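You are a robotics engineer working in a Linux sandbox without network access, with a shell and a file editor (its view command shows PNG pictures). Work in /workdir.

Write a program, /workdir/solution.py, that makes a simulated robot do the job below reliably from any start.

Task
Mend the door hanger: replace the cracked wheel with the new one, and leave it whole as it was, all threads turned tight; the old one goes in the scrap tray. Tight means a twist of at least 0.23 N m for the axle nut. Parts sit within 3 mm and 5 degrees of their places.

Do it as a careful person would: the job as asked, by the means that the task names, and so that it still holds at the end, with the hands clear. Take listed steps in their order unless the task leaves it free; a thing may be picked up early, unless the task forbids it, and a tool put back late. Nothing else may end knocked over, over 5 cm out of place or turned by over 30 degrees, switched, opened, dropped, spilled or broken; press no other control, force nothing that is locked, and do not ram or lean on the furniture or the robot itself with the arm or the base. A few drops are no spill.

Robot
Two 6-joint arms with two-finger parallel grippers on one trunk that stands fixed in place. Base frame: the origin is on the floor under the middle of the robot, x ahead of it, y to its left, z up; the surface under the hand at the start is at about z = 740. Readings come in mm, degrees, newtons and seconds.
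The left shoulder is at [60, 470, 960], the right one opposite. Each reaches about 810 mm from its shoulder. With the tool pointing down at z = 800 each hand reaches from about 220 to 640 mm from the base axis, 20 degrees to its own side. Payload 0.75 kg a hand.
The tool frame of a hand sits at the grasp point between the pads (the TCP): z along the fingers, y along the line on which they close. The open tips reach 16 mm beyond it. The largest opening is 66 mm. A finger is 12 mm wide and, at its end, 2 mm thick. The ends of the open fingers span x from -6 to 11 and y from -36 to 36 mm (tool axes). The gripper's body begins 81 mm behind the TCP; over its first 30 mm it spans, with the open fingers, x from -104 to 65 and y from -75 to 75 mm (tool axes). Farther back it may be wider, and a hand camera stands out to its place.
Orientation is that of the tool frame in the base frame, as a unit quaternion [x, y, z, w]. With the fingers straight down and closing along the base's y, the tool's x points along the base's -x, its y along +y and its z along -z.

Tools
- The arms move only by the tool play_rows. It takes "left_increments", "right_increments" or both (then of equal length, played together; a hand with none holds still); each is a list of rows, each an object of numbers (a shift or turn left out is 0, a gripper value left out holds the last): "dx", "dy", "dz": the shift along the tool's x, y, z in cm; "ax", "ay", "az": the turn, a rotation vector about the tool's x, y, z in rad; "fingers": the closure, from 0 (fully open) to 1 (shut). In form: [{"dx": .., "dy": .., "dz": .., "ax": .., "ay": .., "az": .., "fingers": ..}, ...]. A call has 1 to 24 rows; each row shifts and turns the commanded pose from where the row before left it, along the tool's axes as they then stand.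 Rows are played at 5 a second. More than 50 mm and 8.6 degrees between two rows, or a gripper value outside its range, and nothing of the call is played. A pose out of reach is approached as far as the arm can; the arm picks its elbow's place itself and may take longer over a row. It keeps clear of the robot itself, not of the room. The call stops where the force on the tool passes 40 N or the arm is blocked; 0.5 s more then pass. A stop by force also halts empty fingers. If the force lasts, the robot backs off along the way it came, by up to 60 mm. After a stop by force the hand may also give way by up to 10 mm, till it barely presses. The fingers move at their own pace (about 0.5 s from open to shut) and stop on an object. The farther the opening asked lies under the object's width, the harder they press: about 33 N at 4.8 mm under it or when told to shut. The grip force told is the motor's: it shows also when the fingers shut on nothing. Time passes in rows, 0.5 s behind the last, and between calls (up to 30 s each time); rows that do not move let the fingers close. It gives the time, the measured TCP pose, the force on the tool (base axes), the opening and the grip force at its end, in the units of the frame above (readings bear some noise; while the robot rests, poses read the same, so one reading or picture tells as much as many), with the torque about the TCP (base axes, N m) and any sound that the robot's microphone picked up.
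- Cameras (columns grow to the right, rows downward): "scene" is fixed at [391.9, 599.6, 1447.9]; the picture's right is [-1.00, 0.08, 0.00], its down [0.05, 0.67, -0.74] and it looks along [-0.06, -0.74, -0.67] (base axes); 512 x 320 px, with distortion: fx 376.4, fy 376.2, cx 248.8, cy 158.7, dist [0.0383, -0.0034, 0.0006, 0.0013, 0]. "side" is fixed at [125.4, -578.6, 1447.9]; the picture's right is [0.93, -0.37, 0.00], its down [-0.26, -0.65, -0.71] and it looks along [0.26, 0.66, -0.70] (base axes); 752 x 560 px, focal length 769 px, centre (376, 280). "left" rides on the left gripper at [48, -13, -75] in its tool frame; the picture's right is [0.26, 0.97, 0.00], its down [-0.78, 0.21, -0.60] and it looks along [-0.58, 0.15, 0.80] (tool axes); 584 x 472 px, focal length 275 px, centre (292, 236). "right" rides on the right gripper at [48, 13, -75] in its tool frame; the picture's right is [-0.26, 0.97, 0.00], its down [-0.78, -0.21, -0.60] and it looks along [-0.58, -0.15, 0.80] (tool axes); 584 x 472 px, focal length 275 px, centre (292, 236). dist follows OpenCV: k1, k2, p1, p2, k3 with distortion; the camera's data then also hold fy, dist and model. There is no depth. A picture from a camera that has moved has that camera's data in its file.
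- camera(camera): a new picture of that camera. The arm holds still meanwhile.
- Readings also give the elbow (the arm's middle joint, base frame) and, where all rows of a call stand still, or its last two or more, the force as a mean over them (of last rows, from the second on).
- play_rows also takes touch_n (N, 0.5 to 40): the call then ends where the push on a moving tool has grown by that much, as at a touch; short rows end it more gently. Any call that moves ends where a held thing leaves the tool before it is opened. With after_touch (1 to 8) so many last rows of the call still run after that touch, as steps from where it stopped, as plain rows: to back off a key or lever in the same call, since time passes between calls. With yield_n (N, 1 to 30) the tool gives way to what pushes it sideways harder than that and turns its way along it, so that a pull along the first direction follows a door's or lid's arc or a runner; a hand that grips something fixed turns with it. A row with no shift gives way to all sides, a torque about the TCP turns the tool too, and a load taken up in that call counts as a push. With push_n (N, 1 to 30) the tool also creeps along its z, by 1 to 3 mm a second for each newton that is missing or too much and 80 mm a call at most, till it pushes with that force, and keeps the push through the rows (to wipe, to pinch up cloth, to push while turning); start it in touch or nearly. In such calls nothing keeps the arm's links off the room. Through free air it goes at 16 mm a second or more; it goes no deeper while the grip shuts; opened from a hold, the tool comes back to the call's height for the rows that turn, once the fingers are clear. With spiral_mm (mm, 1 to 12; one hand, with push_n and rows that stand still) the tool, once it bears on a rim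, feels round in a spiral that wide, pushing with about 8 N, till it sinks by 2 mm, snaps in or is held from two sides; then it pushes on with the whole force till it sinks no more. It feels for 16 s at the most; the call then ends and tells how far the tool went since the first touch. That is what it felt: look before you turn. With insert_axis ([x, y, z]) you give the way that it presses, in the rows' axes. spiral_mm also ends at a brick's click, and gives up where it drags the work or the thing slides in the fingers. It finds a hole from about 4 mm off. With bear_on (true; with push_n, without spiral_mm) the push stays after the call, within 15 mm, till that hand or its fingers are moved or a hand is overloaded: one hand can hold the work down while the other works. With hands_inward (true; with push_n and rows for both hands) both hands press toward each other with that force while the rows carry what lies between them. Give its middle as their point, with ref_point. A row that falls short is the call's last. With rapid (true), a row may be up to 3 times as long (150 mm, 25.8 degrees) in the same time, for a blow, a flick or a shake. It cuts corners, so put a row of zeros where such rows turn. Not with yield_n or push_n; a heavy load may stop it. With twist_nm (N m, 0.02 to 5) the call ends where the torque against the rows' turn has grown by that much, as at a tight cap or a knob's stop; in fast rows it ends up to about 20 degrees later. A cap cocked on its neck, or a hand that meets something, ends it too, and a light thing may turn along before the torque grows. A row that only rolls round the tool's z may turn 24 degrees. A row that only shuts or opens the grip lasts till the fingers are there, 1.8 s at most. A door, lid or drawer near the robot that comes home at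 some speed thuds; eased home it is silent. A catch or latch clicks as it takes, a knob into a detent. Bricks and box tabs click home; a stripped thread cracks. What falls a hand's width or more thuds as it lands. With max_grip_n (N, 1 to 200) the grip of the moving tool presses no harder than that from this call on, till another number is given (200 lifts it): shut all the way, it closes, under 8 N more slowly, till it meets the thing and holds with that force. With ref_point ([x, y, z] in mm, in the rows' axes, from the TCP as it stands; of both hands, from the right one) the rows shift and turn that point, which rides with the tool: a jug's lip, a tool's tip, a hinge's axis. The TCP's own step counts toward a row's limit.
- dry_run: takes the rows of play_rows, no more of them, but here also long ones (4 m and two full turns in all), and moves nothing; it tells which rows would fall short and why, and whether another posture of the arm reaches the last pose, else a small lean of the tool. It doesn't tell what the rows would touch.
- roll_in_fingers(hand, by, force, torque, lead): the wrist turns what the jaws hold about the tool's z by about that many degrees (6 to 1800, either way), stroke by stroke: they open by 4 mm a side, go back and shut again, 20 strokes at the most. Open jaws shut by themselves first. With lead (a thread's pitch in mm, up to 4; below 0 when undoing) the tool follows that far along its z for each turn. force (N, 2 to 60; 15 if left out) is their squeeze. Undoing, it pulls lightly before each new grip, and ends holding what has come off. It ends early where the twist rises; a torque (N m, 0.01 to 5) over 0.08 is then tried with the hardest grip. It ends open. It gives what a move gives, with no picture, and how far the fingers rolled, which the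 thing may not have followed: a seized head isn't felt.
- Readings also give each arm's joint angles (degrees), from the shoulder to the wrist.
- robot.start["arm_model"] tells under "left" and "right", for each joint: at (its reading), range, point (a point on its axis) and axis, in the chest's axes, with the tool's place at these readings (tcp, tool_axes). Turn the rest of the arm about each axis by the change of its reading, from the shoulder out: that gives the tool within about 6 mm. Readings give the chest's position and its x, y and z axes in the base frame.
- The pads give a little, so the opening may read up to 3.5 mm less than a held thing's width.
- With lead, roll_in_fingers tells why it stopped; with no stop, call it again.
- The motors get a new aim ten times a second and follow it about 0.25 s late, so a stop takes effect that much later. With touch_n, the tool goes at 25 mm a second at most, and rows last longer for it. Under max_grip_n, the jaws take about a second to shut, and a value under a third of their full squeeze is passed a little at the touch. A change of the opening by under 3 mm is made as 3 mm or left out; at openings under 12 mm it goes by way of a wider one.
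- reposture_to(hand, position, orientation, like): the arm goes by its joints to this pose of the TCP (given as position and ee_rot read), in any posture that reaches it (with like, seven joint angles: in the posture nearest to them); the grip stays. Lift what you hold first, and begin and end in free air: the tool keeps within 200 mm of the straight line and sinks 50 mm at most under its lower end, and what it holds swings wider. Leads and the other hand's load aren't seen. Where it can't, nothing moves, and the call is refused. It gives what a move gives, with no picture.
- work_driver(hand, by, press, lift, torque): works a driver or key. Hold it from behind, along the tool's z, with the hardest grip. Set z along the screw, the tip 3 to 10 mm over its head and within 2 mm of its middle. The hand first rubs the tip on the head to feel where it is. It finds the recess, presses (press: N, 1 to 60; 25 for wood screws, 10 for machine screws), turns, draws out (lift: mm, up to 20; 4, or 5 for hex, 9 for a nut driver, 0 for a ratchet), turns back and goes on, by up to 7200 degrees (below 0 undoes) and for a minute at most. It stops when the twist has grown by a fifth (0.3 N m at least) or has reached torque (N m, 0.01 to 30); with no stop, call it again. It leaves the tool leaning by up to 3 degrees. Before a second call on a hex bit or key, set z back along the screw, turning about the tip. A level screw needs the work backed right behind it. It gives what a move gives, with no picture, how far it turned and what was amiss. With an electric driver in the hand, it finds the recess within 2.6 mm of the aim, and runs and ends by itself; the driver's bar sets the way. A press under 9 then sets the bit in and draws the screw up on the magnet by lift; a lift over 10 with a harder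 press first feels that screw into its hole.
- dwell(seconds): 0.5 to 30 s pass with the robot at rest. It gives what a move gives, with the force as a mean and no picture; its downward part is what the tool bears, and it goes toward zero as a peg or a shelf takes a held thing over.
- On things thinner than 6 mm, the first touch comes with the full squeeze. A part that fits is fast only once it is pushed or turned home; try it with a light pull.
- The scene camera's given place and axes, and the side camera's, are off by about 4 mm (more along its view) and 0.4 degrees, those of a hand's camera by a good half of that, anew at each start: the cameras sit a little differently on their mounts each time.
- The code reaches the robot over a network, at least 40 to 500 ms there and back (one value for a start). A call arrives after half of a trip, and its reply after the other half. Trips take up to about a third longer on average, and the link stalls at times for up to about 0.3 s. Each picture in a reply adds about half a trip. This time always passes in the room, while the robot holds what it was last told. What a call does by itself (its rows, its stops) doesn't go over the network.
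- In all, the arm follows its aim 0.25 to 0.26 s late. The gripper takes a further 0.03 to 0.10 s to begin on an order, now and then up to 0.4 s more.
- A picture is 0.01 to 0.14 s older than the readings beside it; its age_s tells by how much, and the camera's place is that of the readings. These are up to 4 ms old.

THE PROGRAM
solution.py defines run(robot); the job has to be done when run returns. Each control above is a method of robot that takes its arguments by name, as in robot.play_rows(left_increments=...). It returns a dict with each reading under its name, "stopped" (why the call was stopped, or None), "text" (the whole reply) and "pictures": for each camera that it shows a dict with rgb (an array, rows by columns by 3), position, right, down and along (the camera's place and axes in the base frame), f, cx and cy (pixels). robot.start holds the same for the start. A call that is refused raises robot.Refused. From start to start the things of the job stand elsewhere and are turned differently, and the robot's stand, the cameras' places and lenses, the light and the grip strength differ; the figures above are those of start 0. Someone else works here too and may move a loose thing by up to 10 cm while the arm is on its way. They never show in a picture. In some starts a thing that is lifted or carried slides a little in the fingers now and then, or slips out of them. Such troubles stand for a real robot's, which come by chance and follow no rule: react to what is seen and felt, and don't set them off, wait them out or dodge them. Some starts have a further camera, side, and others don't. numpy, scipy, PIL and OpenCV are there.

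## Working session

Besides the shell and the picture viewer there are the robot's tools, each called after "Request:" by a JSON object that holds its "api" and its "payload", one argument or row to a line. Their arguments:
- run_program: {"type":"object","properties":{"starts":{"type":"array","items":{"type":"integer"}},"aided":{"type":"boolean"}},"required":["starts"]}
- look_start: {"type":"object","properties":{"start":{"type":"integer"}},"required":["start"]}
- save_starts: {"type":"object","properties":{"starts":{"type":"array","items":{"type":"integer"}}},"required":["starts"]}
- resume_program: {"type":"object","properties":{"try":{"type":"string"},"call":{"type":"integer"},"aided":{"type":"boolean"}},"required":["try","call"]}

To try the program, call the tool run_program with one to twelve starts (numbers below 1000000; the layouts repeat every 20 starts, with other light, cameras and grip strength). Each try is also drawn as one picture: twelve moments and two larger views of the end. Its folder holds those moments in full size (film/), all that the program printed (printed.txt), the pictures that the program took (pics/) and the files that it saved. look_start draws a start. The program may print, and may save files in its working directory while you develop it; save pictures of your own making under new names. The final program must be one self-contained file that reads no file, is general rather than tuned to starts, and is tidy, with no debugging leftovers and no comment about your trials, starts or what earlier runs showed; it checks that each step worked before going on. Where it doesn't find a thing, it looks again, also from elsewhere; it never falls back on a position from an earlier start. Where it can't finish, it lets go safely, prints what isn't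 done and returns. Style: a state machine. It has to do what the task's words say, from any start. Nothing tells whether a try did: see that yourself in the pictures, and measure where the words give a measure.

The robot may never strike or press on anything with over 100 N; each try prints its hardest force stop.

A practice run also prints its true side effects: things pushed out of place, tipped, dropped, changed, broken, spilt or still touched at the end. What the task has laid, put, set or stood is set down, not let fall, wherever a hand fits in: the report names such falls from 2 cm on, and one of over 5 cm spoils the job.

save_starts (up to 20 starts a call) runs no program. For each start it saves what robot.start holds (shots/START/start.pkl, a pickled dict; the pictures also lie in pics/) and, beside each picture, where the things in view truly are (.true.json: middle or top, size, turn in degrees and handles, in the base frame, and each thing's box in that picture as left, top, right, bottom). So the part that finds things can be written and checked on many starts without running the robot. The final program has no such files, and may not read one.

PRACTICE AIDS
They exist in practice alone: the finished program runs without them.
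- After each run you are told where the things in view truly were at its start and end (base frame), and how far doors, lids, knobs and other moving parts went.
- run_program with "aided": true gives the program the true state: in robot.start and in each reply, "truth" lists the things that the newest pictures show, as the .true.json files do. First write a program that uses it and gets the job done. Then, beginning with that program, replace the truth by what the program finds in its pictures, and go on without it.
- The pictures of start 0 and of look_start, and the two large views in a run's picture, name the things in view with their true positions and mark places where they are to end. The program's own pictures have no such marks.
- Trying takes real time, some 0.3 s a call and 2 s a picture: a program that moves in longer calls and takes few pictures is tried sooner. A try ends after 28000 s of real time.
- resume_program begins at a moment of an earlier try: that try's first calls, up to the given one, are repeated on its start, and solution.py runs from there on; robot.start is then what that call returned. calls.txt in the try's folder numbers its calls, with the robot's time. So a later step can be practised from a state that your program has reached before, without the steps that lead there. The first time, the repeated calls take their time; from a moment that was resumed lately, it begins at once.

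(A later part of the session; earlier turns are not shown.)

View /workdir/v/a.png

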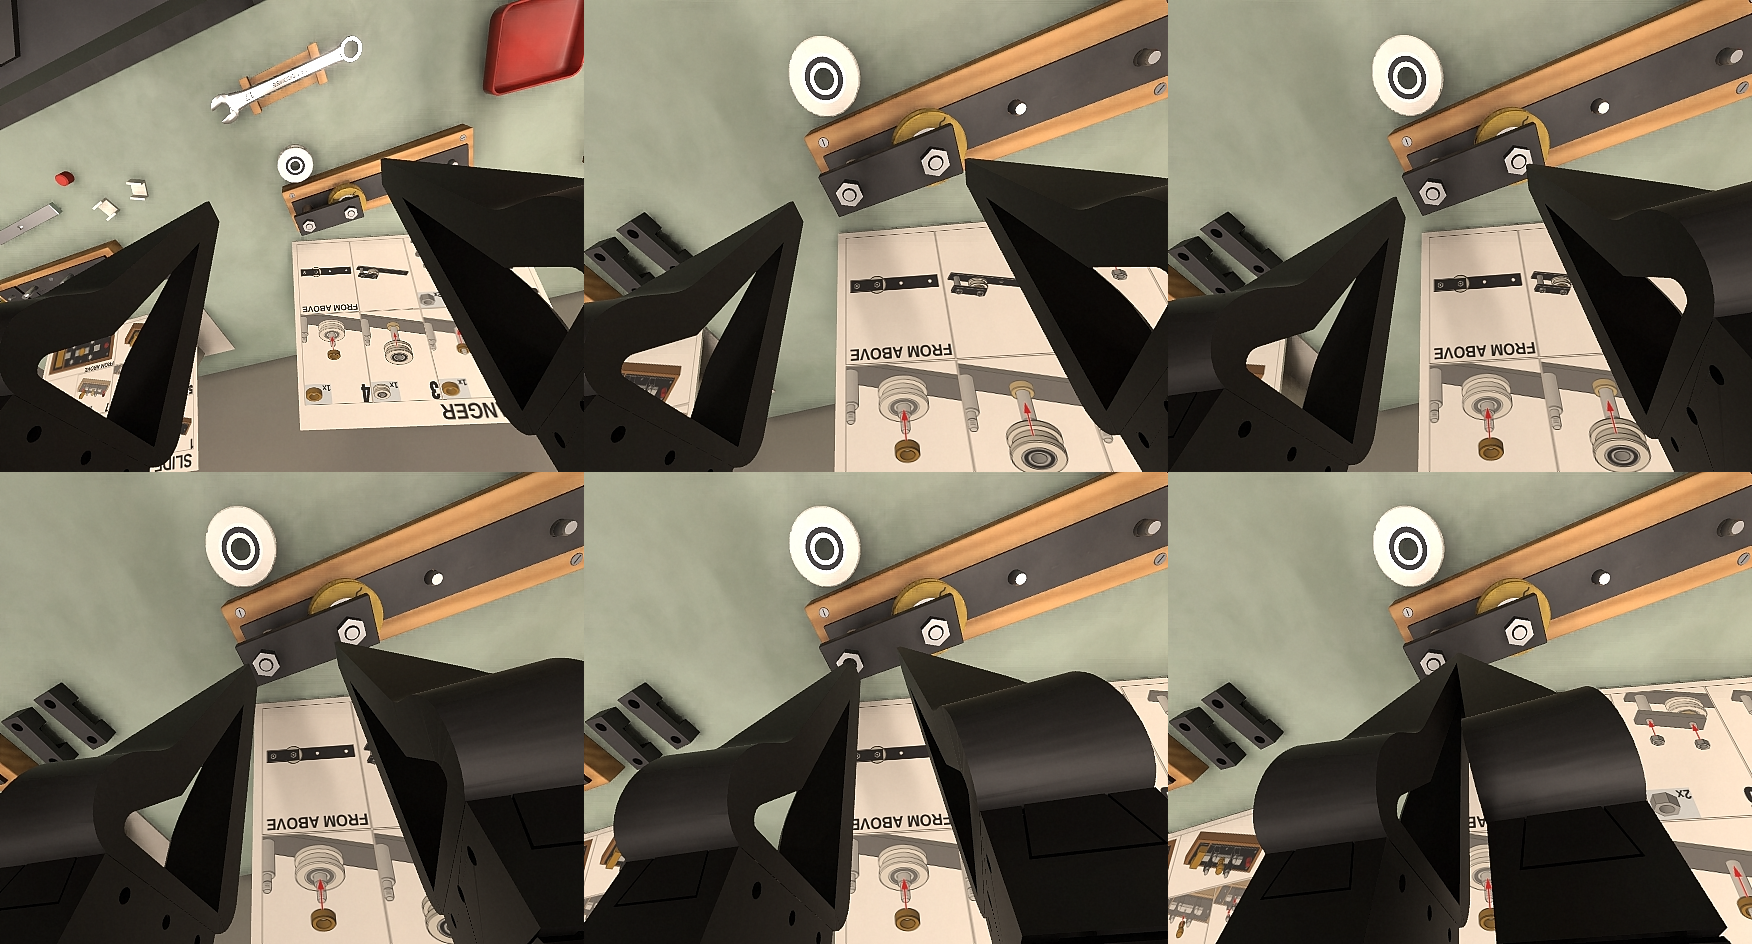

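```bash
cd /workdir; mkdir -p src; cat > kin.py <<'E'
import numpy as np
from scipy.spatial.transform import Rotation as Ro
def rot(v): return Ro.from_rotvec(v).as_matrix()
def rotvec(R): return Ro.from_matrix(R).as_rotvec()
def pose(R=np.eye(3),p=(0,0,0)):
    T=np.eye(4);T[:3,:3]=R;T[:3,3]=p;return T
class Kin:
    def __init__(s,start,hand):
        m=start['arm_model'][hand]; use=[i for i,a in enumerate(m['axis']) if np.linalg.norm(a)>0.5]
        c=np.array(start['chest position'])
        s.use=use
        s.q0=np.radians(np.array(m['at'])[use]); s.pt=np.array(m['point'])[use]+c
        ax=np.array(m['axis'])[use]; s.ax=ax/np.linalg.norm(ax,axis=1)[:,None]
        s.T0=pose(Ro.from_matrix(np.array(m['tool_axes']).T).as_matrix(),np.array(m['tcp'])+c)
    def fk(s,q,jac=False):
        T=np.eye(4);A=[];P=[]
        for a,p,d in zip(s.ax,s.pt,q-s.q0):
            A.append(T[:3,:3]@a);P.append(T[:3,:3]@p+T[:3,3])
            R=rot(a*d);T=T@pose(R,p-R@p)
        T=T@s.T0
        if not jac: return T
        A=np.array(A);P=np.array(P)
        return T,np.vstack([np.cross(A,T[:3,3]-P).T,A.T])
    def ik(s,T,q):
        q=q.copy()
        for _ in range(30):
            F,J=s.fk(q,True)
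            e=np.r_[T[:3,3]-F[:3,3],rotvec(T[:3,:3]@F[:3,:3].T)]
            d=np.linalg.solve(J,e); q+=d*min(1,0.3/(np.abs(d).max()+1e-9))
            if np.abs(d).max()<1e-7: break
        return q
E
cat > a1.py <<'E'
from kin import *
import pickle,re
np.set_printoptions(precision=2,suppress=True,linewidth=200)
st=pickle.load(open('shots/0/start.pkl','rb'));K=Kin(st,'right')
L=[l for l in open('runs/003_start0/printed.txt') if l[0].isdigit()]
D=np.array([[float(x) for x in re.findall(r'-?\d+\.\d*',l)] for l in L])
C=K.T0.copy()
steps=[(0,0,0)]*4+[(-140,0,160)]+[(0,0,0)]*3
for a in range(3):
    for sg in (1,-1): steps+=[np.eye(3)[a]*sg]*10
steps+=[(0,0,0)]*4
E=[];TT=[]
for d,s in zip(D,steps):
    C=C@pose(p=s)
    T=pose(rot(np.radians(d[4:7]))@np.diag([-1,1,-1]),d[1:4]);qr=np.radians(d[14:21][K.use])
    q=K.ik(T,qr);qc=K.ik(C,qr)
    _,J=K.fk(q,True);tau=-J.T@np.r_[d[7:10]/1000,d[10:13]]
    E.append(np.degrees(qc-q));TT.append(tau)
    if len(E)%2==0: print(d[0],np.degrees(q-qr),np.degrees(qc-q),tau)
E=np.array(E);TT=np.array(TT)
for j in range(6):
    p=np.polyfit(E[:,j],TT[:,j],1);print(j,p,np.std(TT[:,j]-np.polyval(p,E[:,j])))
E
python3 a1.py
```

```text
2.2 [-0.08  0.07  0.06  0.09 -0.05 -0.02] [ 0.05 -0.02 -0.07 -0.14  0.04  0.06] [-0.23  0.04  0.88 -0.07  0.62  0.01]
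4.5 [-0.09  0.05  0.11  0.09 -0.08 -0.03] [ 0.06 -0.   -0.12 -0.14  0.07  0.07] [-0.34  0.09  0.58 -0.07  0.38 -0.  ]
8.0 [-0.01 -0.04  0.04  0.01 -0.1   0.03] [-0.01  0.63 -0.37 -0.3  -0.35 -0.03] [-0.09 -1.42 -3.97  0.04 -2.75 -0.02]
10.3 [-0.03  0.05 -0.03  0.01 -0.02  0.  ] [ 0.02  0.54 -0.2  -0.3  -0.43 -0.01] [-0.16 -0.44 -2.88 -0.04 -2.31 -0.03]
12.2 [ 0.05  0.05  0.02 -0.05 -0.02 -0.  ] [ 0.17  0.22  0.39 -0.24 -0.45  0.14] [ 0.03  1.22  0.86  0.09 -0.14 -0.  ]
14.0 [ 0.04  0.02 -0.13 -0.06  0.02 -0.02] [ 0.23 -0.18  0.68 -0.23 -0.5   0.3 ] [0.23 1.56 2.03 0.22 0.66 0.03]
15.9 [-0.   -0.01  0.07  0.08 -0.07  0.01] [ 0.31 -0.48  0.82 -0.37 -0.53  0.41] [0.46 1.69 2.96 0.27 1.44 0.05]
17.8 [-0.    0.02  0.03  0.09 -0.08  0.01] [ 0.26 -0.83  0.49 -0.37 -0.42  0.36] [0.27 1.16 3.29 0.18 1.85 0.04]
19.7 [-0.    0.07 -0.05 -0.02 -0.03  0.13] [ 0.2  -1.11  0.49 -0.26 -0.37  0.29] [0.41 1.19 3.9  0.25 2.31 0.05]
21.6 [ 0.01  0.08 -0.08 -0.03 -0.01  0.02] [ 0.05 -0.8  -0.   -0.26 -0.19  0.25] [ 0.11 -0.77  0.    0.13  0.27 -0.  ]
23.5 [-0.04  0.04  0.03  0.04 -0.06  0.08] [-0.05 -0.43 -0.14 -0.33  0.07  0.05] [-0.39 -2.08 -3.69 -0.09 -1.8   0.01]
25.4 [ 0.1   0.03  0.03 -0.09 -0.09  0.04] [-0.13 -0.09  0.02 -0.2  -0.1  -0.06] [-0.23 -1.78 -3.8  -0.04 -1.95 -0.02]
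27.2 [ 0.06  0.13 -0.1   0.03  0.01 -0.01] [-0.04  0.13 -0.09 -0.32  0.02  0.05] [ 0.06 -1.5  -4.27  0.03 -2.52 -0.02]
29.1 [-0.02  0.05  0.03  0.05 -0.01 -0.09] [-0.1   0.35 -0.17 -0.34  0.05 -0.01] [-0.38 -0.96 -3.99 -0.13 -2.54 -0.04]
31.0 [ 0.07  0.08 -0.01  0.05 -0.    0.1 ] [ 0.1   0.47 -0.35 -0.34  0.11  0.08] [-0.3  -1.66 -4.43 -0.05 -2.58  0.03]
32.9 [ 0.02  0.08 -0.07  0.05  0.07  0.04] [ 0.13  0.43 -0.21 -0.34  0.01  0.23] [ 0.49 -1.3  -4.29  0.28 -2.64  0.04]
34.8 [-0.04  0.06 -0.09  0.05  0.    0.08] [ 0.28  0.31 -0.02 -0.34 -0.06  0.37] [ 0.57 -1.14 -3.93  0.24 -2.47  0.  ]
36.7 [ 0.02  0.07  0.06  0.05 -0.05 -0.07] [ 0.1   0.26  0.   -0.34 -0.03  0.31] [ 0.08 -1.3  -4.49  0.09 -2.85  0.04]
38.6 [ 0.02  0.15 -0.05  0.05 -0.02 -0.08] [ 0.19  0.24 -0.03 -0.33  0.02  0.4 ] [ 0.24 -1.09 -4.35  0.15 -2.83  0.05]
40.5 [ 0.03  0.08 -0.08  0.05 -0.02 -0.06] [-0.01 -0.05  0.44 -0.34 -0.16  0.2 ] [-0.    0.4  -0.66 -0.   -0.73 -0.02]
42.3 [ 0.01 -0.01 -0.   -0.04 -0.14  0.05] [-0.17 -0.22  0.59 -0.24 -0.21 -0.1 ] [ 0.11  1.81  2.46  0.04  1.09 -0.04]
44.2 [ 0.01 -0.04  0.1   0.09 -0.17 -0.07] [-0.16 -0.45  0.52 -0.37 -0.26 -0.06] [-0.26  1.91  2.93 -0.11  1.25 -0.05]
46.1 [-0.    0.02  0.01  0.13  0.01 -0.09] [-0.03 -0.77  0.83 -0.42 -0.5   0.08] [-0.61  1.58  2.89 -0.27  1.37 -0.04]
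48.0 [ 0.09  0.04 -0.05 -0.01 -0.05  0.13] [-0.11 -1.04  0.61 -0.28 -0.4  -0.13] [ 0.32  1.57  3.61  0.13  1.97 -0.02]
49.9 [ 0.    0.08  0.02 -0.01 -0.16  0.04] [-0.02 -0.9   0.4  -0.28 -0.33 -0.05] [ 0.12  0.86  3.02  0.07  1.82 -0.03]
51.8 [-0.03  0.09 -0.05 -0.02  0.02 -0.01] [ 0.01 -0.84  0.52 -0.37 -0.45  0.  ] [-0.17  0.83  2.97 -0.08  1.77 -0.01]
53.6 [-0.04  0.01  0.04 -0.06 -0.14 -0.01] [ 0.02 -0.67  0.48 -0.33 -0.32  0.01] [-0.44  1.24  2.46 -0.16  1.19 -0.02]
55.5 [-0.04  0.03 -0.   -0.06 -0.02 -0.01] [ 0.01 -0.61  0.48 -0.33 -0.38  0.  ] [0.16 1.19 2.67 0.09 1.35 0.01]
57.4 [-0.04  0.01  0.01 -0.05 -0.07 -0.02] [ 0.02 -0.49  0.3  -0.34 -0.16  0.01] [ 0.09  1.33  2.43  0.03  1.06 -0.01]
59.3 [-0.06  0.04 -0.05  0.03  0.05 -0.05] [ 0.04 -0.61  0.12 -0.42  0.05  0.05] [ 0.69 -0.8  -1.04  0.31 -0.2   0.02]
61.2 [-0.05  0.05 -0.09 -0.02  0.01 -0.03] [ 0.03 -0.71  0.02 -0.37 -0.07  0.02] [-0.37 -2.22 -3.3  -0.17 -1.35 -0.07]
63.1 [-0.08  0.04 -0.06  0.08  0.01 -0.08] [ 0.06 -0.79 -0.07 -0.47  0.16  0.07] [-0.41 -0.79 -0.02 -0.17  0.49  0.  ]
65.0 [ 0.08  0.1  -0.06 -0.11 -0.01  0.12] [ 0.   -0.82 -0.32 -0.28  0.31 -0.02] [-0.69 -1.91 -2.87 -0.26 -1.17  0.01]
66.8 [ 0.04  0.06  0.   -0.07  0.03  0.07] [ 0.04 -0.86 -0.24 -0.32  0.01  0.02] [-0.01 -2.47 -3.04 -0.01 -1.04 -0.05]
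71.8 [ 0.01  0.07 -0.13 -0.03  0.02  0.08] [ 0.07 -0.87 -0.   -0.16 -0.18  0.02] [ 0.19 -1.53 -0.99  0.13 -0.06 -0.  ]
74.6 [-0.    0.13 -0.03  0.06 -0.01  0.04] [ 0.09 -0.84 -0.01 -0.25 -0.15  0.05] [ 0.27 -0.65  0.23  0.18  0.34  0.02]
0 [ 1.16 -0.09] 0.2710357991052518
1 [-0.7  -0.39] 1.278938875261136
2 [ 6.61 -1.54] 1.6869296323584126
3 [0.06 0.04] 0.1366333242942111
4 [-3.21 -0.88] 1.4846807159804782
5 [ 0.16 -0.02] 0.020318628166166447
```

```bash
cd /workdir; cat > exp_base.py <<'E'
import pickle, time
np.set_printoptions(precision=2,suppress=True,linewidth=200)
DOWN=np.diag([-1.,1,-1])
def rz(d): return rot([0,0,np.radians(d)])
LOG=[]
class Rec:
    def __init__(s,robot): s.r=robot; s.start=robot.start; s.Refused=robot.Refused; s.last=robot.start; LOG.append(('start',{},robot.start))
    def __getattr__(s,n):
        def f(**k):
            r=getattr(s.r,n)(**k); LOG.append((n,k,r))
            if 'time_s' in r: s.last=r
            return r
        return f
class Arm:
    def __init__(s,robot,hand,start=None):
        s.robot=robot;s.hand=hand;s.K=Kin(start or robot.start,hand);s.cmd=s.T.copy();s.qc=s.q
    def get(s,k): return s.robot.last[s.hand+'_'+k]
    @property
    def T(s): return pose(Ro.from_quat(s.get('ee_rot')).as_matrix(),s.get('position'))
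    @property
    def qr(s): return np.radians(np.array(s.get('joint angles'))[s.K.use])
    @property
    def q(s):
        q=s.qr;F,J=s.K.fk(q,True);T=s.T
        e=np.r_[T[:3,3]-F[:3,3],rotvec(T[:3,:3]@F[:3,:3].T)]
        w=np.r_[[1/.05]*3,[1/.0007]*3]
        return q+np.linalg.lstsq(np.vstack([J*w[:,None],np.eye(6)/.0006]),np.r_[e*w,np.zeros(6)],rcond=None)[0]
    def play(s,Ts,fingers=None,**kw):
        rows=[]
        for T in Ts:
            D=np.linalg.inv(s.cmd)@T;v=rotvec(D[:3,:3]);d=D[:3,3]/10
            row=dict(dx=d[0],dy=d[1],dz=d[2],ax=v[0],ay=v[1],az=v[2]);row={k:float(x) for k,x in row.items()}
            if fingers is not None: row['fingers']=fingers
            rows.append(row);s.cmd=T
        for i in range(0,len(rows),24):
            r=s.robot.play_rows(**{s.hand+'_increments':rows[i:i+24]},**kw)
            if r['stopped']: print('STOP',r['stopped'])
        return r
    def line(s,T,step=30,deg=7,**kw):
        A=s.cmd;v=rotvec(T[:3,:3]@A[:3,:3].T);d=T[:3,3]-A[:3,3]
        n=int(max(1,np.ceil(np.linalg.norm(d)/step),np.ceil(np.degrees(np.linalg.norm(v))/deg)))
        return s.play([pose(rot(v*k/n)@A[:3,:3],A[:3,3]+d*k/n) for k in range(1,n+1)],**kw)
    def err(s,T):
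        M=s.T;return np.r_[M[:3,3]-T[:3,3],np.degrees(rotvec(M[:3,:3]@T[:3,:3].T))]
def run(robot):
    robot=Rec(robot)
    try: main(robot)
    finally: pickle.dump(LOG,open('log.pkl','wb'))
E
cat > e1.py <<'E'
def main(robot):
    a=Arm(robot,'right');l=Arm(robot,'left')
    l.line(pose(DOWN,[300,330,1050]))
    rng=np.random.default_rng(0)
    base=np.array([470,-50,880.])
    a.line(pose(DOWN,base))
    amp=np.radians([0.3,0.8,0.5,0.4,0.3,0.3])
    sg=np.array([1,1,-1,1,1,1])
    for name,per,k in (('none',0,0),('p1k2',1,2),('p1k3',1,3.5),('p2k1.5',2,1.5),('p2k2.5',2,2.5),('p3k1.5',3,1.5)):
        print(name);EE=[];t0=time.time()
        for i in range(8):
            T=pose(DOWN,base+rng.uniform(-4,4,3));q=a.K.ik(T,a.qr)
            if per==0: a.play([T]*3)
            else:
                n=24//per
                a.play([a.K.fk(q+sg*amp*k*(-1)**(j//per)*(1-(j//per+1)/n)) for j in range(24)])
            EE.append(np.r_[a.err(T),np.degrees(a.q-q)]);print(EE[-1],a.get('wrist_force'))
        print('mean',np.mean(EE,0),'\nstd',np.std(EE,0),time.time()-t0)
E
cat kin.py exp_base.py e1.py > solution.py
```

```text
(no output)
```

Request:
{"api": "run_program", "payload": {
  "starts": [1],
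  "aided": true
}}

```text
start 1: the program ran to its end; ended at 237 s after 50 calls; force stops 0; side effects: none; picture: runs/004_start1/film.png
truly, at the start (base frame, mm): new wheel middle [310.0, -262.0, 751.0], turned -91.0 degrees; cheek plate middle [470.0, -77.0, 818.0], turned -90.0 degrees; axle nut middle [470.0, -45.0, 826.0], turned -90.0 degrees; axle nut middle [470.0, -109.0, 826.0], turned -90.0 degrees; cracked wheel middle [470.0, -45.0, 794.0], turned -90.0 degrees; scrap top [326.0, 188.0, 744.0], turned -117.0 degrees; scrap tray middle [326.0, 188.0, 754.0], turned -117.0 degrees; star knob middle [340.0, 349.0, 754.0], turned 0.0 degrees; brass liner middle [420.0, 359.0, 762.0], turned 0.0 degrees; drill bushing middle [480.0, 359.0, 763.0], turned 0.0 degrees; combination spanner middle [354.0, -53.0, 757.0], turned -87.0 degrees; thumb nut middle [267.0, 342.0, 749.0], turned 0.0 degrees; hanger strap middle [470.0, 7.0, 801.0], turned -90.0 degrees; spanner rest middle [354.0, -53.0, 747.0], turned -87.0 degrees; stop pin middle [540.0, 359.0, 772.0], turned 0.0 degrees; brass liner middle [420.0, 421.0, 762.0], turned 0.0 degrees
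truly, at the end (base frame, mm): new wheel middle [310.0, -262.0, 751.0], turned -91.0 degrees; cheek plate middle [470.0, -77.0, 818.0], turned -90.0 degrees; axle nut middle [470.0, -45.0, 826.0], turned -90.0 degrees; axle nut middle [470.0, -109.0, 826.0], turned -90.0 degrees; cracked wheel middle [470.0, -45.0, 794.0], turned -90.0 degrees; scrap top [326.0, 188.0, 744.0], turned -117.0 degrees; hanger strap middle [470.0, 7.0, 801.0], turned -90.0 degrees; combination spanner middle [354.0, -53.0, 757.0], turned -87.0 degrees; spanner rest middle [354.0, -53.0, 747.0], turned -87.0 degrees; leaflet middle [680.0, 47.0, 873.0], turned -71.0 degrees; star knob middle [340.0, 349.0, 754.0], turned 0.0 degrees; thumb nut middle [267.0, 342.0, 749.0], turned 0.0 degrees; scrap tray middle [326.0, 188.0, 754.0], turned -117.0 degrees; star knob middle [340.0, 429.0, 754.0], turned 0.0 degrees; brass liner middle [420.0, 359.0, 762.0], turned 0.0 degrees; thick washer middle [270.0, 405.0, 744.0], turned 0.0 degrees
  0.07  1.67 -0.27] [-1.1, -1.7, -2.1]
[-0.92 -0.38 -9.59 -0.92  0.92 -0.23  0.02  2.1  -2.29  0.04  1.45  0.26] [12.3, 12.1, 1.2]
[ -0.86  -0.42 -11.23  -0.92   0.92   0.     0.02   2.04  -1.86   0.03   1.09   0.01] [-8.1, -8.3, -4.1]
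[ 0.18  0.16 -4.82 -0.46  0.57  0.   -0.03  2.87 -4.78  0.07  2.63 -0.05] [-6.0, -6.1, -1.5]
[ 0.79 -0.15  2.24 -0.11  0.   -0.11 -0.05  2.46 -5.36 -0.05  2.99  0.01] [-0.9, -2.6, 2.1]
mean [-0.04 -0.13 -6.1  -0.6   0.64 -0.06 -0.02  2.35 -3.47  0.04  2.    0.02] 
std [0.57 0.38 4.45 0.27 0.3  0.16 0.04 0.41 1.39 0.05 0.75 0.15] 24.658637762069702
p2k2.5
[ 0.01  0.62  0.88 -0.46  0.34 -0.23  0.06  1.96 -4.03 -0.05  2.61  0.23] [-13.6, -13.4, -1.3]
[-0.38 -0.04 -7.26 -0.92  0.69  0.11  0.07  2.5  -3.53 -0.13  2.18 -0.06] [-8.4, -9.3, -3.1]
[ 0.98  0.71  4.27 -0.11  0.    0.   -0.01  3.02 -6.84 -0.05  3.97 -0.02] [-7.7, -8.7, 0.8]
[ -1.91  -0.34 -12.15  -1.03   1.15  -0.11   0.06   2.16  -1.91   0.14   1.29   0.19] [9.7, 12.1, 0.2]
[ -1.62  -0.76 -12.21  -0.92   1.03  -0.23   0.03   1.72  -1.03   0.09   0.71   0.26] [-5.0, -4.4, -4.0]
[-0.43  0.25 -0.93 -0.46  0.34  0.11  0.08  1.16 -2.1  -0.1   1.53 -0.04] [-2.9, -3.5, -0.4]
[ -2.26  -1.5  -17.53  -1.37   1.37   0.34   0.04   2.24  -1.05   0.04   0.75  -0.25] [16.8, 16.9, 0.1]
[-0.33 -1.33 -6.93 -1.15  0.69 -0.11  0.02  1.87 -2.34 -0.25  1.73  0.12] [-2.3, -1.3, -1.0]
mean [-0.74 -0.3  -6.48 -0.8   0.7  -0.01  0.04  2.08 -2.85 -0.04  1.85  0.05] 
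std [1.03 0.79 6.97 0.39 0.43 0.19 0.03 0.52 1.8  0.12 1.01 0.17] 22.806682586669922
p3k1.5
[ -1.25  -0.14 -11.03  -1.03   0.92  -0.23   0.09   1.98  -1.76  -0.04   1.11   0.3 ] [-8.2, -7.7, -3.2]
[-1.7  -0.07 -9.53 -0.92  1.15 -0.11  0.06  1.9  -1.9   0.17  1.34  0.14] [0.7, 2.2, -1.8]
[ -2.8   -1.51 -15.1   -1.26   1.26   0.11   0.08   1.75  -0.54   0.05   0.59  -0.07] [-1.6, -0.9, -3.8]
[ -1.01  -1.29 -11.13  -1.15   1.03   0.11   0.     1.86  -1.51  -0.05   1.1   -0.12] [-7.8, -7.3, -4.9]
[ 0.72  0.02 -2.71 -0.46  0.46  0.11 -0.04  2.07 -3.57 -0.01  2.14 -0.19] [-1.5, -3.4, -0.9]
[ 0.7   1.36  4.49 -0.23  0.11  0.    0.08  2.18 -5.15 -0.11  3.17  0.04] [-14.7, -14.2, -0.6]
[ -0.87  -1.06 -11.12  -1.03   1.03   0.11  -0.01   2.35  -2.5   -0.01   1.61  -0.13] [-2.0, -2.7, -3.6]
[-0.15  0.81  0.34 -0.34  0.34  0.11  0.07  2.05 -4.12 -0.02  2.59 -0.01] [-12.6, -11.0, -2.6]
mean [-0.8  -0.23 -6.97 -0.8   0.79  0.03  0.04  2.02 -2.63 -0.    1.71 -0.  ] 
std [1.12 0.94 6.39 0.37 0.39 0.12 0.05 0.18 1.43 0.08 0.81 0.15] 22.2947895526886
```

```bash
cd /workdir; d=$(ls -d runs/* | tail -1); ls $d; cat $d/printed.txt
```

```text
calls.txt
film
film.png
log.pkl
pics
printed.txt
solution.py
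none
[-0.7   1.44 -0.13 -0.11  0.    0.    0.16  0.47 -0.9  -0.04  0.5   0.15] [5.5, 7.0, 3.3]
[ 0.57 -1.11 -3.7  -0.34  0.23  0.   -0.1   0.47 -0.21 -0.05  0.12 -0.1 ] [-12.7, -13.1, -4.5]
[-0.55  1.36  2.95  0.23 -0.23  0.    0.14 -0.14 -0.28 -0.03  0.13  0.16] [-17.1, -16.4, -2.1]
[-0.48  1.57  3.08  0.23 -0.23  0.    0.15  0.14 -0.87 -0.03  0.46  0.19] [-15.5, -14.4, -1.2]
[ -2.56  -1.07 -21.54  -1.49   1.49   0.     0.11   2.67  -1.11  -0.01   0.58   0.1 ] [20.6, 21.0, -0.3]
[ -0.91  -3.61 -19.53  -1.49   1.37   0.    -0.17   2.03  -0.24  -0.04   0.24  -0.21] [7.5, 6.5, -3.3]
[ -2.4   -1.28 -21.53  -1.49   1.49   0.     0.08   2.65  -1.06   0.     0.54   0.08] [21.7, 22.2, -1.0]
[ -1.19  -3.16 -21.48  -1.49   1.37   0.    -0.12   2.16  -0.11  -0.04   0.02  -0.14] [-1.4, -2.1, -6.7]
mean [ -1.03  -0.73 -10.23  -0.74   0.69   0.     0.03   1.31  -0.6   -0.03   0.32   0.03] 
std [ 0.96  1.91 10.98  0.76  0.76  0.    0.13  1.11  0.39  0.02  0.21  0.14] 6.924992084503174
p1k2
[ -1.22  -0.47 -12.08  -0.69   0.92   0.23   0.     1.34  -0.32   0.15   0.09  -0.17] [14.3, 14.5, 1.2]
[ 0.15  0.42 -4.   -0.34  0.34  0.23  0.    1.72 -2.65  0.05  1.4  -0.26] [-8.9, -9.4, -1.9]
[ -1.41  -1.21 -15.98  -1.15   1.15   0.11   0.02   2.16  -1.18  -0.01   0.66  -0.09] [-4.2, -4.4, -4.9]
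[-0.37  0.4  -5.78 -0.46  0.46  0.23  0.04  1.76 -2.36  0.05  1.36 -0.22] [-4.8, -4.7, -2.0]
[-0.09 -0.32 -8.97 -0.8   0.8   0.11 -0.01  2.61 -3.44 -0.02  1.96 -0.1 ] [-4.4, -5.2, -2.2]
[ -1.46  -0.87 -15.57  -1.15   1.26   0.     0.01   2.44  -1.8    0.09   1.09   0.02] [5.0, 4.9, -2.9]
[ -0.05  -0.4  -10.13  -0.92   0.92   0.11  -0.04   2.35  -2.68   0.05   1.58  -0.19] [9.5, 9.7, -0.1]
[ 0.58  0.18 -2.19 -0.34  0.34  0.   -0.04  1.58 -2.68  0.04  1.61 -0.07] [-3.4, -3.4, -0.7]
mean [-0.48 -0.28 -9.34 -0.73  0.77  0.13 -0.    2.   -2.14  0.05  1.22 -0.13] 
std [0.73 0.55 4.79 0.31 0.33 0.09 0.03 0.43 0.93 0.05 0.56 0.09] 30.678764581680298
p1k3
[ -0.77  -0.66 -11.1   -0.92   1.03  -0.23  -0.02   2.14  -2.08   0.09   1.31   0.17] [3.0, 3.8, -1.7]
[-0.11 -0.21 -6.47 -0.57  0.57 -0.23 -0.03  1.62 -1.94  0.05  1.16  0.14] [-1.7, -1.5, 0.0]
[ -1.89  -1.5  -15.8   -1.26   1.37  -0.23  -0.03   1.99  -0.86   0.16   0.66   0.17] [1.7, 2.1, -2.9]
[-1.07 -1.15 -8.92 -0.8   0.8   0.23 -0.02  1.41 -1.05  0.05  0.82 -0.25] [-3.8, -4.1, -2.7]
[-0.94 -0.69 -7.73 -0.8   0.92  0.11 -0.03  1.57 -1.57  0.14  1.18 -0.08] [-9.5, -9.5, -3.7]
[ -1.04  -0.59 -11.88  -0.92   1.15   0.    -0.03   2.22  -2.08   0.18   1.32  -0.07] [10.8, 11.0, 0.3]
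[ 0.3  -0.94 -5.42 -0.57  0.8   0.   -0.12  1.82 -2.55  0.11  1.68 -0.08] [10.0, 10.5, 1.8]
[ 0.86  0.17 -2.42 -0.34  0.34 -0.23 -0.07  1.49 -2.46  0.05  1.47  0.1 ] [8.5, 7.8, 3.4]
mean [-0.58 -0.7  -8.72 -0.77  0.87 -0.07 -0.04  1.78 -1.82  0.1   1.2   0.01] 
std [0.82 0.49 3.91 0.26 0.3  0.17 0.03 0.29 0.58 0.05 0.31 0.14] 30.408721446990967
p2k1.5
[ 0.38 -0.24 -1.9  -0.34  0.46 -0.23 -0.07  1.87 -3.33  0.08  2.09  0.11] [-11.5, -11.1, -2.1]
[ -0.3   -0.56 -10.86  -0.8    0.92  -0.23  -0.05   2.05  -1.95   0.09   1.09   0.16] [-6.2, -8.8, -3.7]
[ 0.41  0.72 -4.26 -0.57  0.57  0.11  0.02  3.1  -5.31 -0.01  3.01 -0.09] [-8.9, -8.7, -1.8]
[ 0.02 -0.13 -8.39 -0.69  0.8   0.23 -0.03  2.28 -2.87  0.07  1.67 -0.27] [-1.1, -1.7, -2.1]
[-0.92 -0.38 -9.59 -0.92  0.92 -0.23  0.02  2.1  -2.29  0.04  1.45  0.26] [12.3, 12.1, 1.2]
[ -0.86  -0.42 -11.23  -0.92   0.92   0.     0.02   2.04  -1.86   0.03   1.09   0.01] [-8.1, -8.3, -4.1]
[ 0.18  0.16 -4.82 -0.46  0.57  0.   -0.03  2.87 -4.78  0.07  2.63 -0.05] [-6.0, -6.1, -1.5]
[ 0.79 -0.15  2.24 -0.11  0.   -0.11 -0.05  2.46 -5.36 -0.05  2.99  0.01] [-0.9, -2.6, 2.1]
mean [-0.04 -0.13 -6.1  -0.6   0.64 -0.06 -0.02  2.35 -3.47  0.04  2.    0.02] 
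std [0.57 0.38 4.45 0.27 0.3  0.16 0.04 0.41 1.39 0.05 0.75 0.15] 24.658637762069702
p2k2.5
[ 0.01  0.62  0.88 -0.46  0.34 -0.23  0.06  1.96 -4.03 -0.05  2.61  0.23] [-13.6, -13.4, -1.3]
[-0.38 -0.04 -7.26 -0.92  0.69  0.11  0.07  2.5  -3.53 -0.13  2.18 -0.06] [-8.4, -9.3, -3.1]
[ 0.98  0.71  4.27 -0.11  0.    0.   -0.01  3.02 -6.84 -0.05  3.97 -0.02] [-7.7, -8.7, 0.8]
[ -1.91  -0.34 -12.15  -1.03   1.15  -0.11   0.06   2.16  -1.91   0.14   1.29   0.19] [9.7, 12.1, 0.2]
[ -1.62  -0.76 -12.21  -0.92   1.03  -0.23   0.03   1.72  -1.03   0.09   0.71   0.26] [-5.0, -4.4, -4.0]
[-0.43  0.25 -0.93 -0.46  0.34  0.11  0.08  1.16 -2.1  -0.1   1.53 -0.04] [-2.9, -3.5, -0.4]
[ -2.26  -1.5  -17.53  -1.37   1.37   0.34   0.04   2.24  -1.05   0.04   0.75  -0.25] [16.8, 16.9, 0.1]
[-0.33 -1.33 -6.93 -1.15  0.69 -0.11  0.02  1.87 -2.34 -0.25  1.73  0.12] [-2.3, -1.3, -1.0]
mean [-0.74 -0.3  -6.48 -0.8   0.7  -0.01  0.04  2.08 -2.85 -0.04  1.85  0.05] 
std [1.03 0.79 6.97 0.39 0.43 0.19 0.03 0.52 1.8  0.12 1.01 0.17] 22.806682586669922
p3k1.5
[ -1.25  -0.14 -11.03  -1.03   0.92  -0.23   0.09   1.98  -1.76  -0.04   1.11   0.3 ] [-8.2, -7.7, -3.2]
[-1.7  -0.07 -9.53 -0.92  1.15 -0.11  0.06  1.9  -1.9   0.17  1.34  0.14] [0.7, 2.2, -1.8]
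[ -2.8   -1.51 -15.1   -1.26   1.26   0.11   0.08   1.75  -0.54   0.05   0.59  -0.07] [-1.6, -0.9, -3.8]
[ -1.01  -1.29 -11.13  -1.15   1.03   0.11   0.     1.86  -1.51  -0.05   1.1   -0.12] [-7.8, -7.3, -4.9]
[ 0.72  0.02 -2.71 -0.46  0.46  0.11 -0.04  2.07 -3.57 -0.01  2.14 -0.19] [-1.5, -3.4, -0.9]
[ 0.7   1.36  4.49 -0.23  0.11  0.    0.08  2.18 -5.15 -0.11  3.17  0.04] [-14.7, -14.2, -0.6]
[ -0.87  -1.06 -11.12  -1.03   1.03   0.11  -0.01   2.35  -2.5   -0.01   1.61  -0.13] [-2.0, -2.7, -3.6]
[-0.15  0.81  0.34 -0.34  0.34  0.11  0.07  2.05 -4.12 -0.02  2.59 -0.01] [-12.6, -11.0, -2.6]
mean [-0.8  -0.23 -6.97 -0.8   0.79  0.03  0.04  2.02 -2.63 -0.    1.71 -0.  ] 
std [1.12 0.94 6.39 0.37 0.39 0.12 0.05 0.18 1.43 0.08 0.81 0.15] 22.2947895526886
```

```bash
cd /workdir; cat >> a1.py <<'E'
print('-----')
C=K.T0.copy();X=[];E=[]
for off in (0,100,150,175,200,225):
  C=K.T0.copy();TT=[];E=[]
  for d,s in zip(D,steps):
    C=C@pose(p=s)
    T=pose(rot(np.radians(d[4:7]))@np.diag([-1,1,-1]),d[1:4]);qr=np.radians(d[14:21][K.use])
    q=(K.ik(T,qr)+qr)/2;qc=K.ik(C,qr)
    F,J=K.fk(q,True)
    Jw=J[:3]+np.cross(J[3:].T,-off*F[:3,2]).T
    tau=-np.r_[Jw[:,:3].T@d[7:10]/1000,J[3:,3:].T@d[10:13]]
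    E.append(np.degrees(qc-q));TT.append(tau)
  E=np.array(E);TT=np.array(TT)
  print(off)
  for j in range(6):
    p=np.polyfit(E[4:,j],TT[4:,j],1);print(j,p,np.std(TT[4:,j]-np.polyval(p,E[4:,j])).round(3),np.std(TT[4:,j]).round(3))
  if off==200:
    for e,t in zip(E[::2],TT[::2]): print(e,t)
E
python3 a1.py | sed -n '/-----/,$p'
```

```text
-----
0
0 [ 1.36 -0.09] 0.277 0.32
1 [-0.96 -0.45] 1.524 1.604
2 [ 7.42 -1.73] 1.735 3.202
3 [0.28 0.12] 0.024 0.028
4 [1.08 0.18] 0.155 0.298
5 [ 0.17 -0.02] 0.019 0.031
100
0 [ 1.36 -0.09] 0.278 0.321
1 [0.44 0.16] 0.932 0.96
2 [ 5.33 -1.21] 1.172 2.263
3 [0.28 0.12] 0.024 0.028
4 [1.08 0.18] 0.155 0.298
5 [ 0.17 -0.02] 0.019 0.031
150
0 [ 1.36 -0.09] 0.278 0.322
1 [1.15 0.47] 0.654 0.886
2 [ 4.29 -0.96] 0.904 1.801
3 [0.28 0.12] 0.024 0.028
4 [1.08 0.18] 0.155 0.298
5 [ 0.17 -0.02] 0.019 0.031
175
0 [ 1.37 -0.09] 0.278 0.322
1 [1.5  0.63] 0.528 0.942
2 [ 3.77 -0.83] 0.777 1.574
3 [0.28 0.12] 0.024 0.028
4 [1.08 0.18] 0.155 0.298
5 [ 0.17 -0.02] 0.019 0.031
200
0 [ 1.37 -0.09] 0.279 0.322
1 [1.85 0.78] 0.422 1.052
2 [ 3.25 -0.7 ] 0.659 1.351
3 [0.28 0.12] 0.024 0.028
4 [1.08 0.18] 0.155 0.298
5 [ 0.17 -0.02] 0.019 0.031
[-0.01 -0.02 -0.04 -0.    0.04  0.04] [-0.08  0.29  0.21 -0.02 -0.01 -0.01]
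[ 0.02  0.02 -0.05 -0.1   0.02  0.05] [-0.24 -0.24  0.23  0.04 -0.03 -0.01]
[-0.01  0.69 -0.35 -0.28 -0.62 -0.02] [-0.14  1.77 -1.3   0.02 -0.38 -0.03]
[-0.01  0.59 -0.26 -0.29 -0.43 -0.02] [-0.61  1.63 -0.99  0.07 -0.29 -0.  ]
[ 0.12  0.43  0.05 -0.26 -0.48  0.06] [-0.06  2.23 -0.33  0.02 -0.26 -0.05]
[ 0.27  0.01  0.63 -0.26 -0.5   0.21] [ 0.26  1.42  1.61  0.03 -0.35 -0.  ]
[ 0.31 -0.34  0.72 -0.29 -0.47  0.36] [ 0.13  0.36  1.38  0.07 -0.33  0.05]
[ 0.31 -0.63  0.84 -0.31 -0.63  0.41] [ 0.4   0.01  1.51  0.07 -0.36  0.06]
[ 0.22 -0.96  0.66 -0.25 -0.46  0.31] [ 0.12 -0.62  1.17  0.07 -0.31  0.05]
[ 0.13 -0.91  0.19 -0.27 -0.28  0.28] [ 0.17 -0.92 -0.36  0.02 -0.21  0.03]
[-0.02 -0.6  -0.27 -0.27 -0.12  0.19] [ 0.17 -0.68 -1.56  0.05  0.02  0.03]
[-0.08 -0.24 -0.28 -0.32  0.15  0.03] [-0.13 -0.44 -1.9   0.03  0.33 -0.01]
[-0.04  0.08 -0.03 -0.26 -0.05  0.01] [-0.54  1.21 -1.49  0.03  0.33 -0.01]
[-0.06  0.35 -0.3  -0.3   0.09 -0.06] [-0.1   1.54 -1.31  0.02  0.32 -0.02]
[-0.01  0.49 -0.35 -0.31  0.07  0.04] [-0.63  1.28 -1.07  0.03  0.21 -0.01]
[ 0.18  0.35 -0.08 -0.31 -0.    0.23] [ 0.02  1.68 -1.58  0.01  0.34  0.  ]
[ 0.22  0.23  0.12 -0.31 -0.13  0.32] [-0.01  1.55 -1.61  0.03  0.36  0.05]
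[ 0.21  0.45 -0.19 -0.31  0.01  0.31] [ 0.    1.31 -1.57  0.06  0.36  0.03]
[ 0.11  0.2   0.09 -0.31 -0.02  0.21] [ 0.14  1.3  -1.82  0.04  0.36  0.01]
[ 0.1   0.11  0.2  -0.31 -0.1   0.26] [0.51 1.29 0.15 0.03 0.04 0.02]
[-0.08 -0.14  0.6  -0.31 -0.24  0.08] [ 0.21  0.54  0.41  0.03  0.09 -0.03]
[-0.18 -0.37  0.5  -0.29 -0.28 -0.14] [-0.39  0.59  1.47  0.01 -0.33 -0.03]
[-0.05 -0.65  0.84 -0.31 -0.51  0.01] [ 0.14 -0.08  0.83  0.02 -0.2  -0.05]
[-0.1  -0.92  0.74 -0.33 -0.55 -0.05] [-0.1  -0.29  1.66  0.02 -0.35 -0.04]
[-0.02 -0.89  0.27 -0.29 -0.25 -0.03] [-0.36 -0.82  1.52 -0.02 -0.36 -0.05]
[ 0.01 -0.85  0.49 -0.41 -0.47  0.02] [-0.37 -0.42  1.62 -0.   -0.33 -0.05]
[ 0.   -0.74  0.51 -0.39 -0.32  0.01] [-0.21 -0.29  1.39  0.04 -0.36 -0.01]
[ 0.01 -0.61  0.38 -0.4  -0.24  0.02] [-0.06 -0.14  1.55 -0.01 -0.34 -0.02]
[ 0.01 -0.54  0.21 -0.4  -0.14  0.03] [-0.45 -0.13  1.48 -0.   -0.31 -0.01]
[ 0.01 -0.56  0.23 -0.4  -0.09  0.02] [ 0.44 -0.57 -0.31  0.01  0.17  0.  ]
[ 0.   -0.64 -0.02 -0.39  0.06  0.01] [ 0.08 -0.89 -1.26 -0.    0.36 -0.05]
[-0.   -0.74  0.05 -0.38 -0.04  0.  ] [-0.09 -0.96 -1.13 -0.02  0.25 -0.03]
[ 0.07 -0.75 -0.22 -0.43  0.33  0.04] [-0.01 -0.77 -0.52  0.02  0.27 -0.01]
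[ 0.06 -0.76 -0.26 -0.37  0.06  0.07] [ 0.04 -1.73 -2.17 -0.03  0.33 -0.01]
[ 0.08 -0.83 -0.11 -0.37  0.03  0.08] [-0.09 -1.28 -0.81  0.06 -0.01  0.01]
[ 0.07 -0.84  0.   -0.18 -0.19  0.05] [-0.36 -0.97 -0.12  0.05 -0.24  0.01]
225
0 [ 1.37 -0.09] 0.279 0.322
1 [2.2  0.93] 0.354 1.2
2 [ 2.73 -0.57] 0.555 1.135
3 [0.28 0.12] 0.024 0.028
4 [1.08 0.18] 0.155 0.298
5 [ 0.17 -0.02] 0.019 0.031
```

```bash
cd /workdir; cat > e2.py <<'E'
def tau(a):
    F,J=a.K.fk(a.q,True);Jw=J[:3]+np.cross(J[3:].T,-200*F[:3,2]).T
    f=a.robot.last.get(a.hand+'_mean force',a.get('wrist_force'))
    return -np.r_[Jw[:,:3].T@np.array(f)/1000,J[3:,3:].T@a.get('wrist_torque')]
def probe(a):
    out=[]
    sh=a.K.pt[1]
    for v in ([100,100,0],[100,100,300],[100,100,-300]):
        T=a.cmd.copy();T[:3,3]+=v;D=np.linalg.inv(a.cmd)@T
        r=a.robot.dry_run(right_increments=[dict(dx=D[0,3]/10,dy=D[1,3]/10,dz=D[2,3]/10)])
        import re
        m=re.search(r'short by ([\d.]+) mm and ([\d.]+)',r['text'])
        out.append((m and m.groups(),round(np.linalg.norm(T[:3,3]-200*T[:3,2]-sh)-605.9,1)))
    print('probe',out)
def main(robot):
    a=Arm(robot,'right');l=Arm(robot,'left')
    l.line(pose(DOWN,[300,330,1050]))
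    base=np.array([470,-45,890.])
    a.line(pose(DOWN,base));probe(a)
    q0=a.K.ik(a.cmd,a.qr);qc=q0.copy();print(np.degrees(q0))
    for j,st in ((1,0.3),(2,0.2),(4,0.15),(0,0.08),(3,0.15)):
        print('joint',j)
        for sg,n in ((1,6),(-1,16),(1,10)) if j==1 else ((1,5),(-1,10),(1,5)):
            for i in range(n):
                qc[j]+=np.radians(st)*sg
                a.play([a.K.fk(qc)]*3)
                print(np.degrees(qc-q0)[j].round(2),np.degrees(a.q-q0),tau(a))
        probe(a)
E
cat kin.py exp_base.py e2.py > solution.py
```

```text
(no output)
```

Request:
{"api": "run_program", "payload": {
  "starts": [1],
  "aided": true
}}

```text
start 1: the program ran to its end; ended at 156 s after 132 calls; force stops 0; side effects: none; picture: runs/005_start1/film.png
truly, at the start (base frame, mm): new wheel middle [310.0, -262.0, 751.0], turned -91.0 degrees; cheek plate middle [470.0, -77.0, 818.0], turned -90.0 degrees; axle nut middle [470.0, -45.0, 826.0], turned -90.0 degrees; axle nut middle [470.0, -109.0, 826.0], turned -90.0 degrees; cracked wheel middle [470.0, -45.0, 794.0], turned -90.0 degrees; scrap top [326.0, 188.0, 744.0], turned -117.0 degrees; scrap tray middle [326.0, 188.0, 754.0], turned -117.0 degrees; star knob middle [340.0, 349.0, 754.0], turned 0.0 degrees; brass liner middle [420.0, 359.0, 762.0], turned 0.0 degrees; drill bushing middle [480.0, 359.0, 763.0], turned 0.0 degrees; combination spanner middle [354.0, -53.0, 757.0], turned -87.0 degrees; thumb nut middle [267.0, 342.0, 749.0], turned 0.0 degrees; hanger strap middle [470.0, 7.0, 801.0], turned -90.0 degrees; spanner rest middle [354.0, -53.0, 747.0], turned -87.0 degrees; stop pin middle [540.0, 359.0, 772.0], turned 0.0 degrees; brass liner middle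 [420.0, 421.0, 762.0], turned 0.0 degrees
truly, at the end (base frame, mm): new wheel middle [310.0, -262.0, 751.0], turned -91.0 degrees; cheek plate middle [470.0, -77.0, 818.0], turned -90.0 degrees; axle nut middle [470.0, -45.0, 826.0], turned -90.0 degrees; axle nut middle [470.0, -109.0, 826.0], turned -90.0 degrees; cracked wheel middle [470.0, -45.0, 794.0], turned -90.0 degrees; scrap top [326.0, 188.0, 744.0], turned -117.0 degrees; hanger strap middle [470.0, 7.0, 801.0], turned -90.0 degrees; combination spanner middle [354.0, -53.0, 757.0], turned -87.0 degrees; spanner rest middle [354.0, -53.0, 747.0], turned -87.0 degrees; leaflet middle [680.0, 47.0, 873.0], turned -71.0 degrees; star knob middle [340.0, 349.0, 754.0], turned 0.0 degrees; scrap tray middle [326.0, 188.0, 754.0], turned -117.0 degrees; thumb nut middle [267.0, 342.0, 749.0], turned 0.0 degrees; star knob middle [340.0, 429.0, 754.0], turned 0.0 degrees; brass liner middle [420.0, 359.0, 762.0], turned 0.0 degrees; thick washer middle [270.0, 405.0, 744.0], turned 0.0 degrees
 -0.06  0.32  0.11] [-0.19  0.1   0.05 -0.08  0.13  0.02]
-0.32 [ 0.02  0.65 -0.42 -0.08  0.31  0.11] [-0.21  0.18 -0.1  -0.08  0.29 -0.02]
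-0.4 [-0.2   0.66 -0.91 -0.01  0.53  0.12] [-0.29  0.72  0.3   0.08 -0.09 -0.02]
-0.32 [-0.2   0.66 -0.49 -0.01  0.34  0.06] [-0.08  0.15  0.21  0.06 -0.3  -0.02]
-0.24 [-0.2   0.69 -0.4  -0.01  0.3   0.06] [ 0.03  0.    0.14  0.1  -0.32  0.01]
-0.16 [-0.18  0.67 -0.09 -0.03  0.15  0.07] [ 0.34 -0.43 -0.04  0.02 -0.28  0.01]
-0.08 [-0.14  0.67 -0.02 -0.02  0.08  0.1 ] [ 0.22 -0.29  0.03  0.09 -0.27  0.03]
0.0 [-0.09  0.67  0.01 -0.01  0.04  0.12] [ 0.42 -0.35 -0.25  0.06  0.28  0.02]
probe [(('140.0', '0.0'), np.float64(137.5)), (('330.0', '0.0'), np.float64(243.0)), (('320.0', '0.0'), np.float64(145.5))]
joint 3
0.15 [-0.06  0.65 -0.01 -0.05  0.02  0.13] [ 0.31 -0.27 -0.26  0.05  0.23  0.01]
0.3 [ 0.05  0.65 -0.82 -0.06  0.5   0.23] [ 0.16  0.31 -0.03  0.02  0.28  0.06]
0.45 [ 0.05  0.64 -0.83 -0.05  0.5   0.23] [ 0.44  0.61  0.13  0.05  0.27 -0.  ]
0.6 [ 0.07  0.92 -1.98  0.66  1.11  0.09] [-0.1   1.77  0.77 -0.08 -0.27  0.05]
0.75 [ 0.06  0.93 -1.54  0.69  0.89  0.09] [ 0.11  0.77  0.45  0.05 -0.28  0.03]
0.6 [ 0.07  0.92 -1.5   0.7   0.87  0.09] [0.05 1.07 0.45 0.08 0.01 0.01]
0.45 [ 0.05  0.93 -1.5   0.75  0.85  0.08] [-0.07  1.11  0.48  0.1  -0.01 -0.  ]
0.3 [ 0.05  1.09 -2.71  0.34  1.49  0.11] [ 0.07  0.65  0.25  0.11  0.26 -0.02]
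0.15 [ 0.03  1.15 -2.8   0.38  1.55  0.1 ] [-0.01  1.44  0.72  0.09 -0.15 -0.01]
-0.0 [ 0.06  1.2  -0.08  0.2   0.04  0.1 ] [ 0.07 -1.12 -0.42 -0.1  -0.11  0.  ]
-0.15 [ 0.07  1.2  -0.09  0.17  0.03  0.1 ] [ 0.11 -1.3  -0.55 -0.13 -0.1   0.03]
-0.3 [ 0.05  1.15 -2.63 -0.15  1.5   0.12] [ 0.29  1.41  0.58 -0.06  0.29  0.04]
-0.45 [ 0.06  1.23 -2.98 -0.15  1.61  0.12] [ 0.15  1.84  0.8  -0.11  0.29  0.05]
-0.6 [ 0.05  1.25 -1.74 -0.21  0.98  0.11] [ 0.02  1.3   0.62 -0.06 -0.27 -0.01]
-0.75 [ 0.05  1.23 -0.93 -0.24  0.5   0.11] [-0.08 -0.53 -0.12 -0.11 -0.27  0.01]
-0.6 [ 0.06  1.22 -0.89 -0.27  0.5   0.11] [-0.19 -0.47 -0.1  -0.09 -0.22 -0.02]
-0.45 [ 0.06  1.19 -0.82 -0.27  0.47  0.11] [ 0.1  -0.48 -0.2  -0.09 -0.13  0.02]
-0.3 [ 0.05  1.24  0.48 -0.23 -0.19  0.11] [ 0.11 -2.16 -0.82 -0.09 -0.22  0.01]
-0.15 [ 0.05  1.2   0.5  -0.23 -0.22  0.12] [ 0.32 -1.98 -0.87 -0.05 -0.01  0.04]
-0.0 [ 0.08  1.21  0.72 -0.04 -0.38  0.14] [ 0.14 -2.06 -0.69  0.09 -0.26  0.02]
probe [(('141.0', '0.0'), np.float64(137.5)), (('331.0', '0.0'), np.float64(243.0)), (('320.0', '0.0'), np.float64(145.5))]
```

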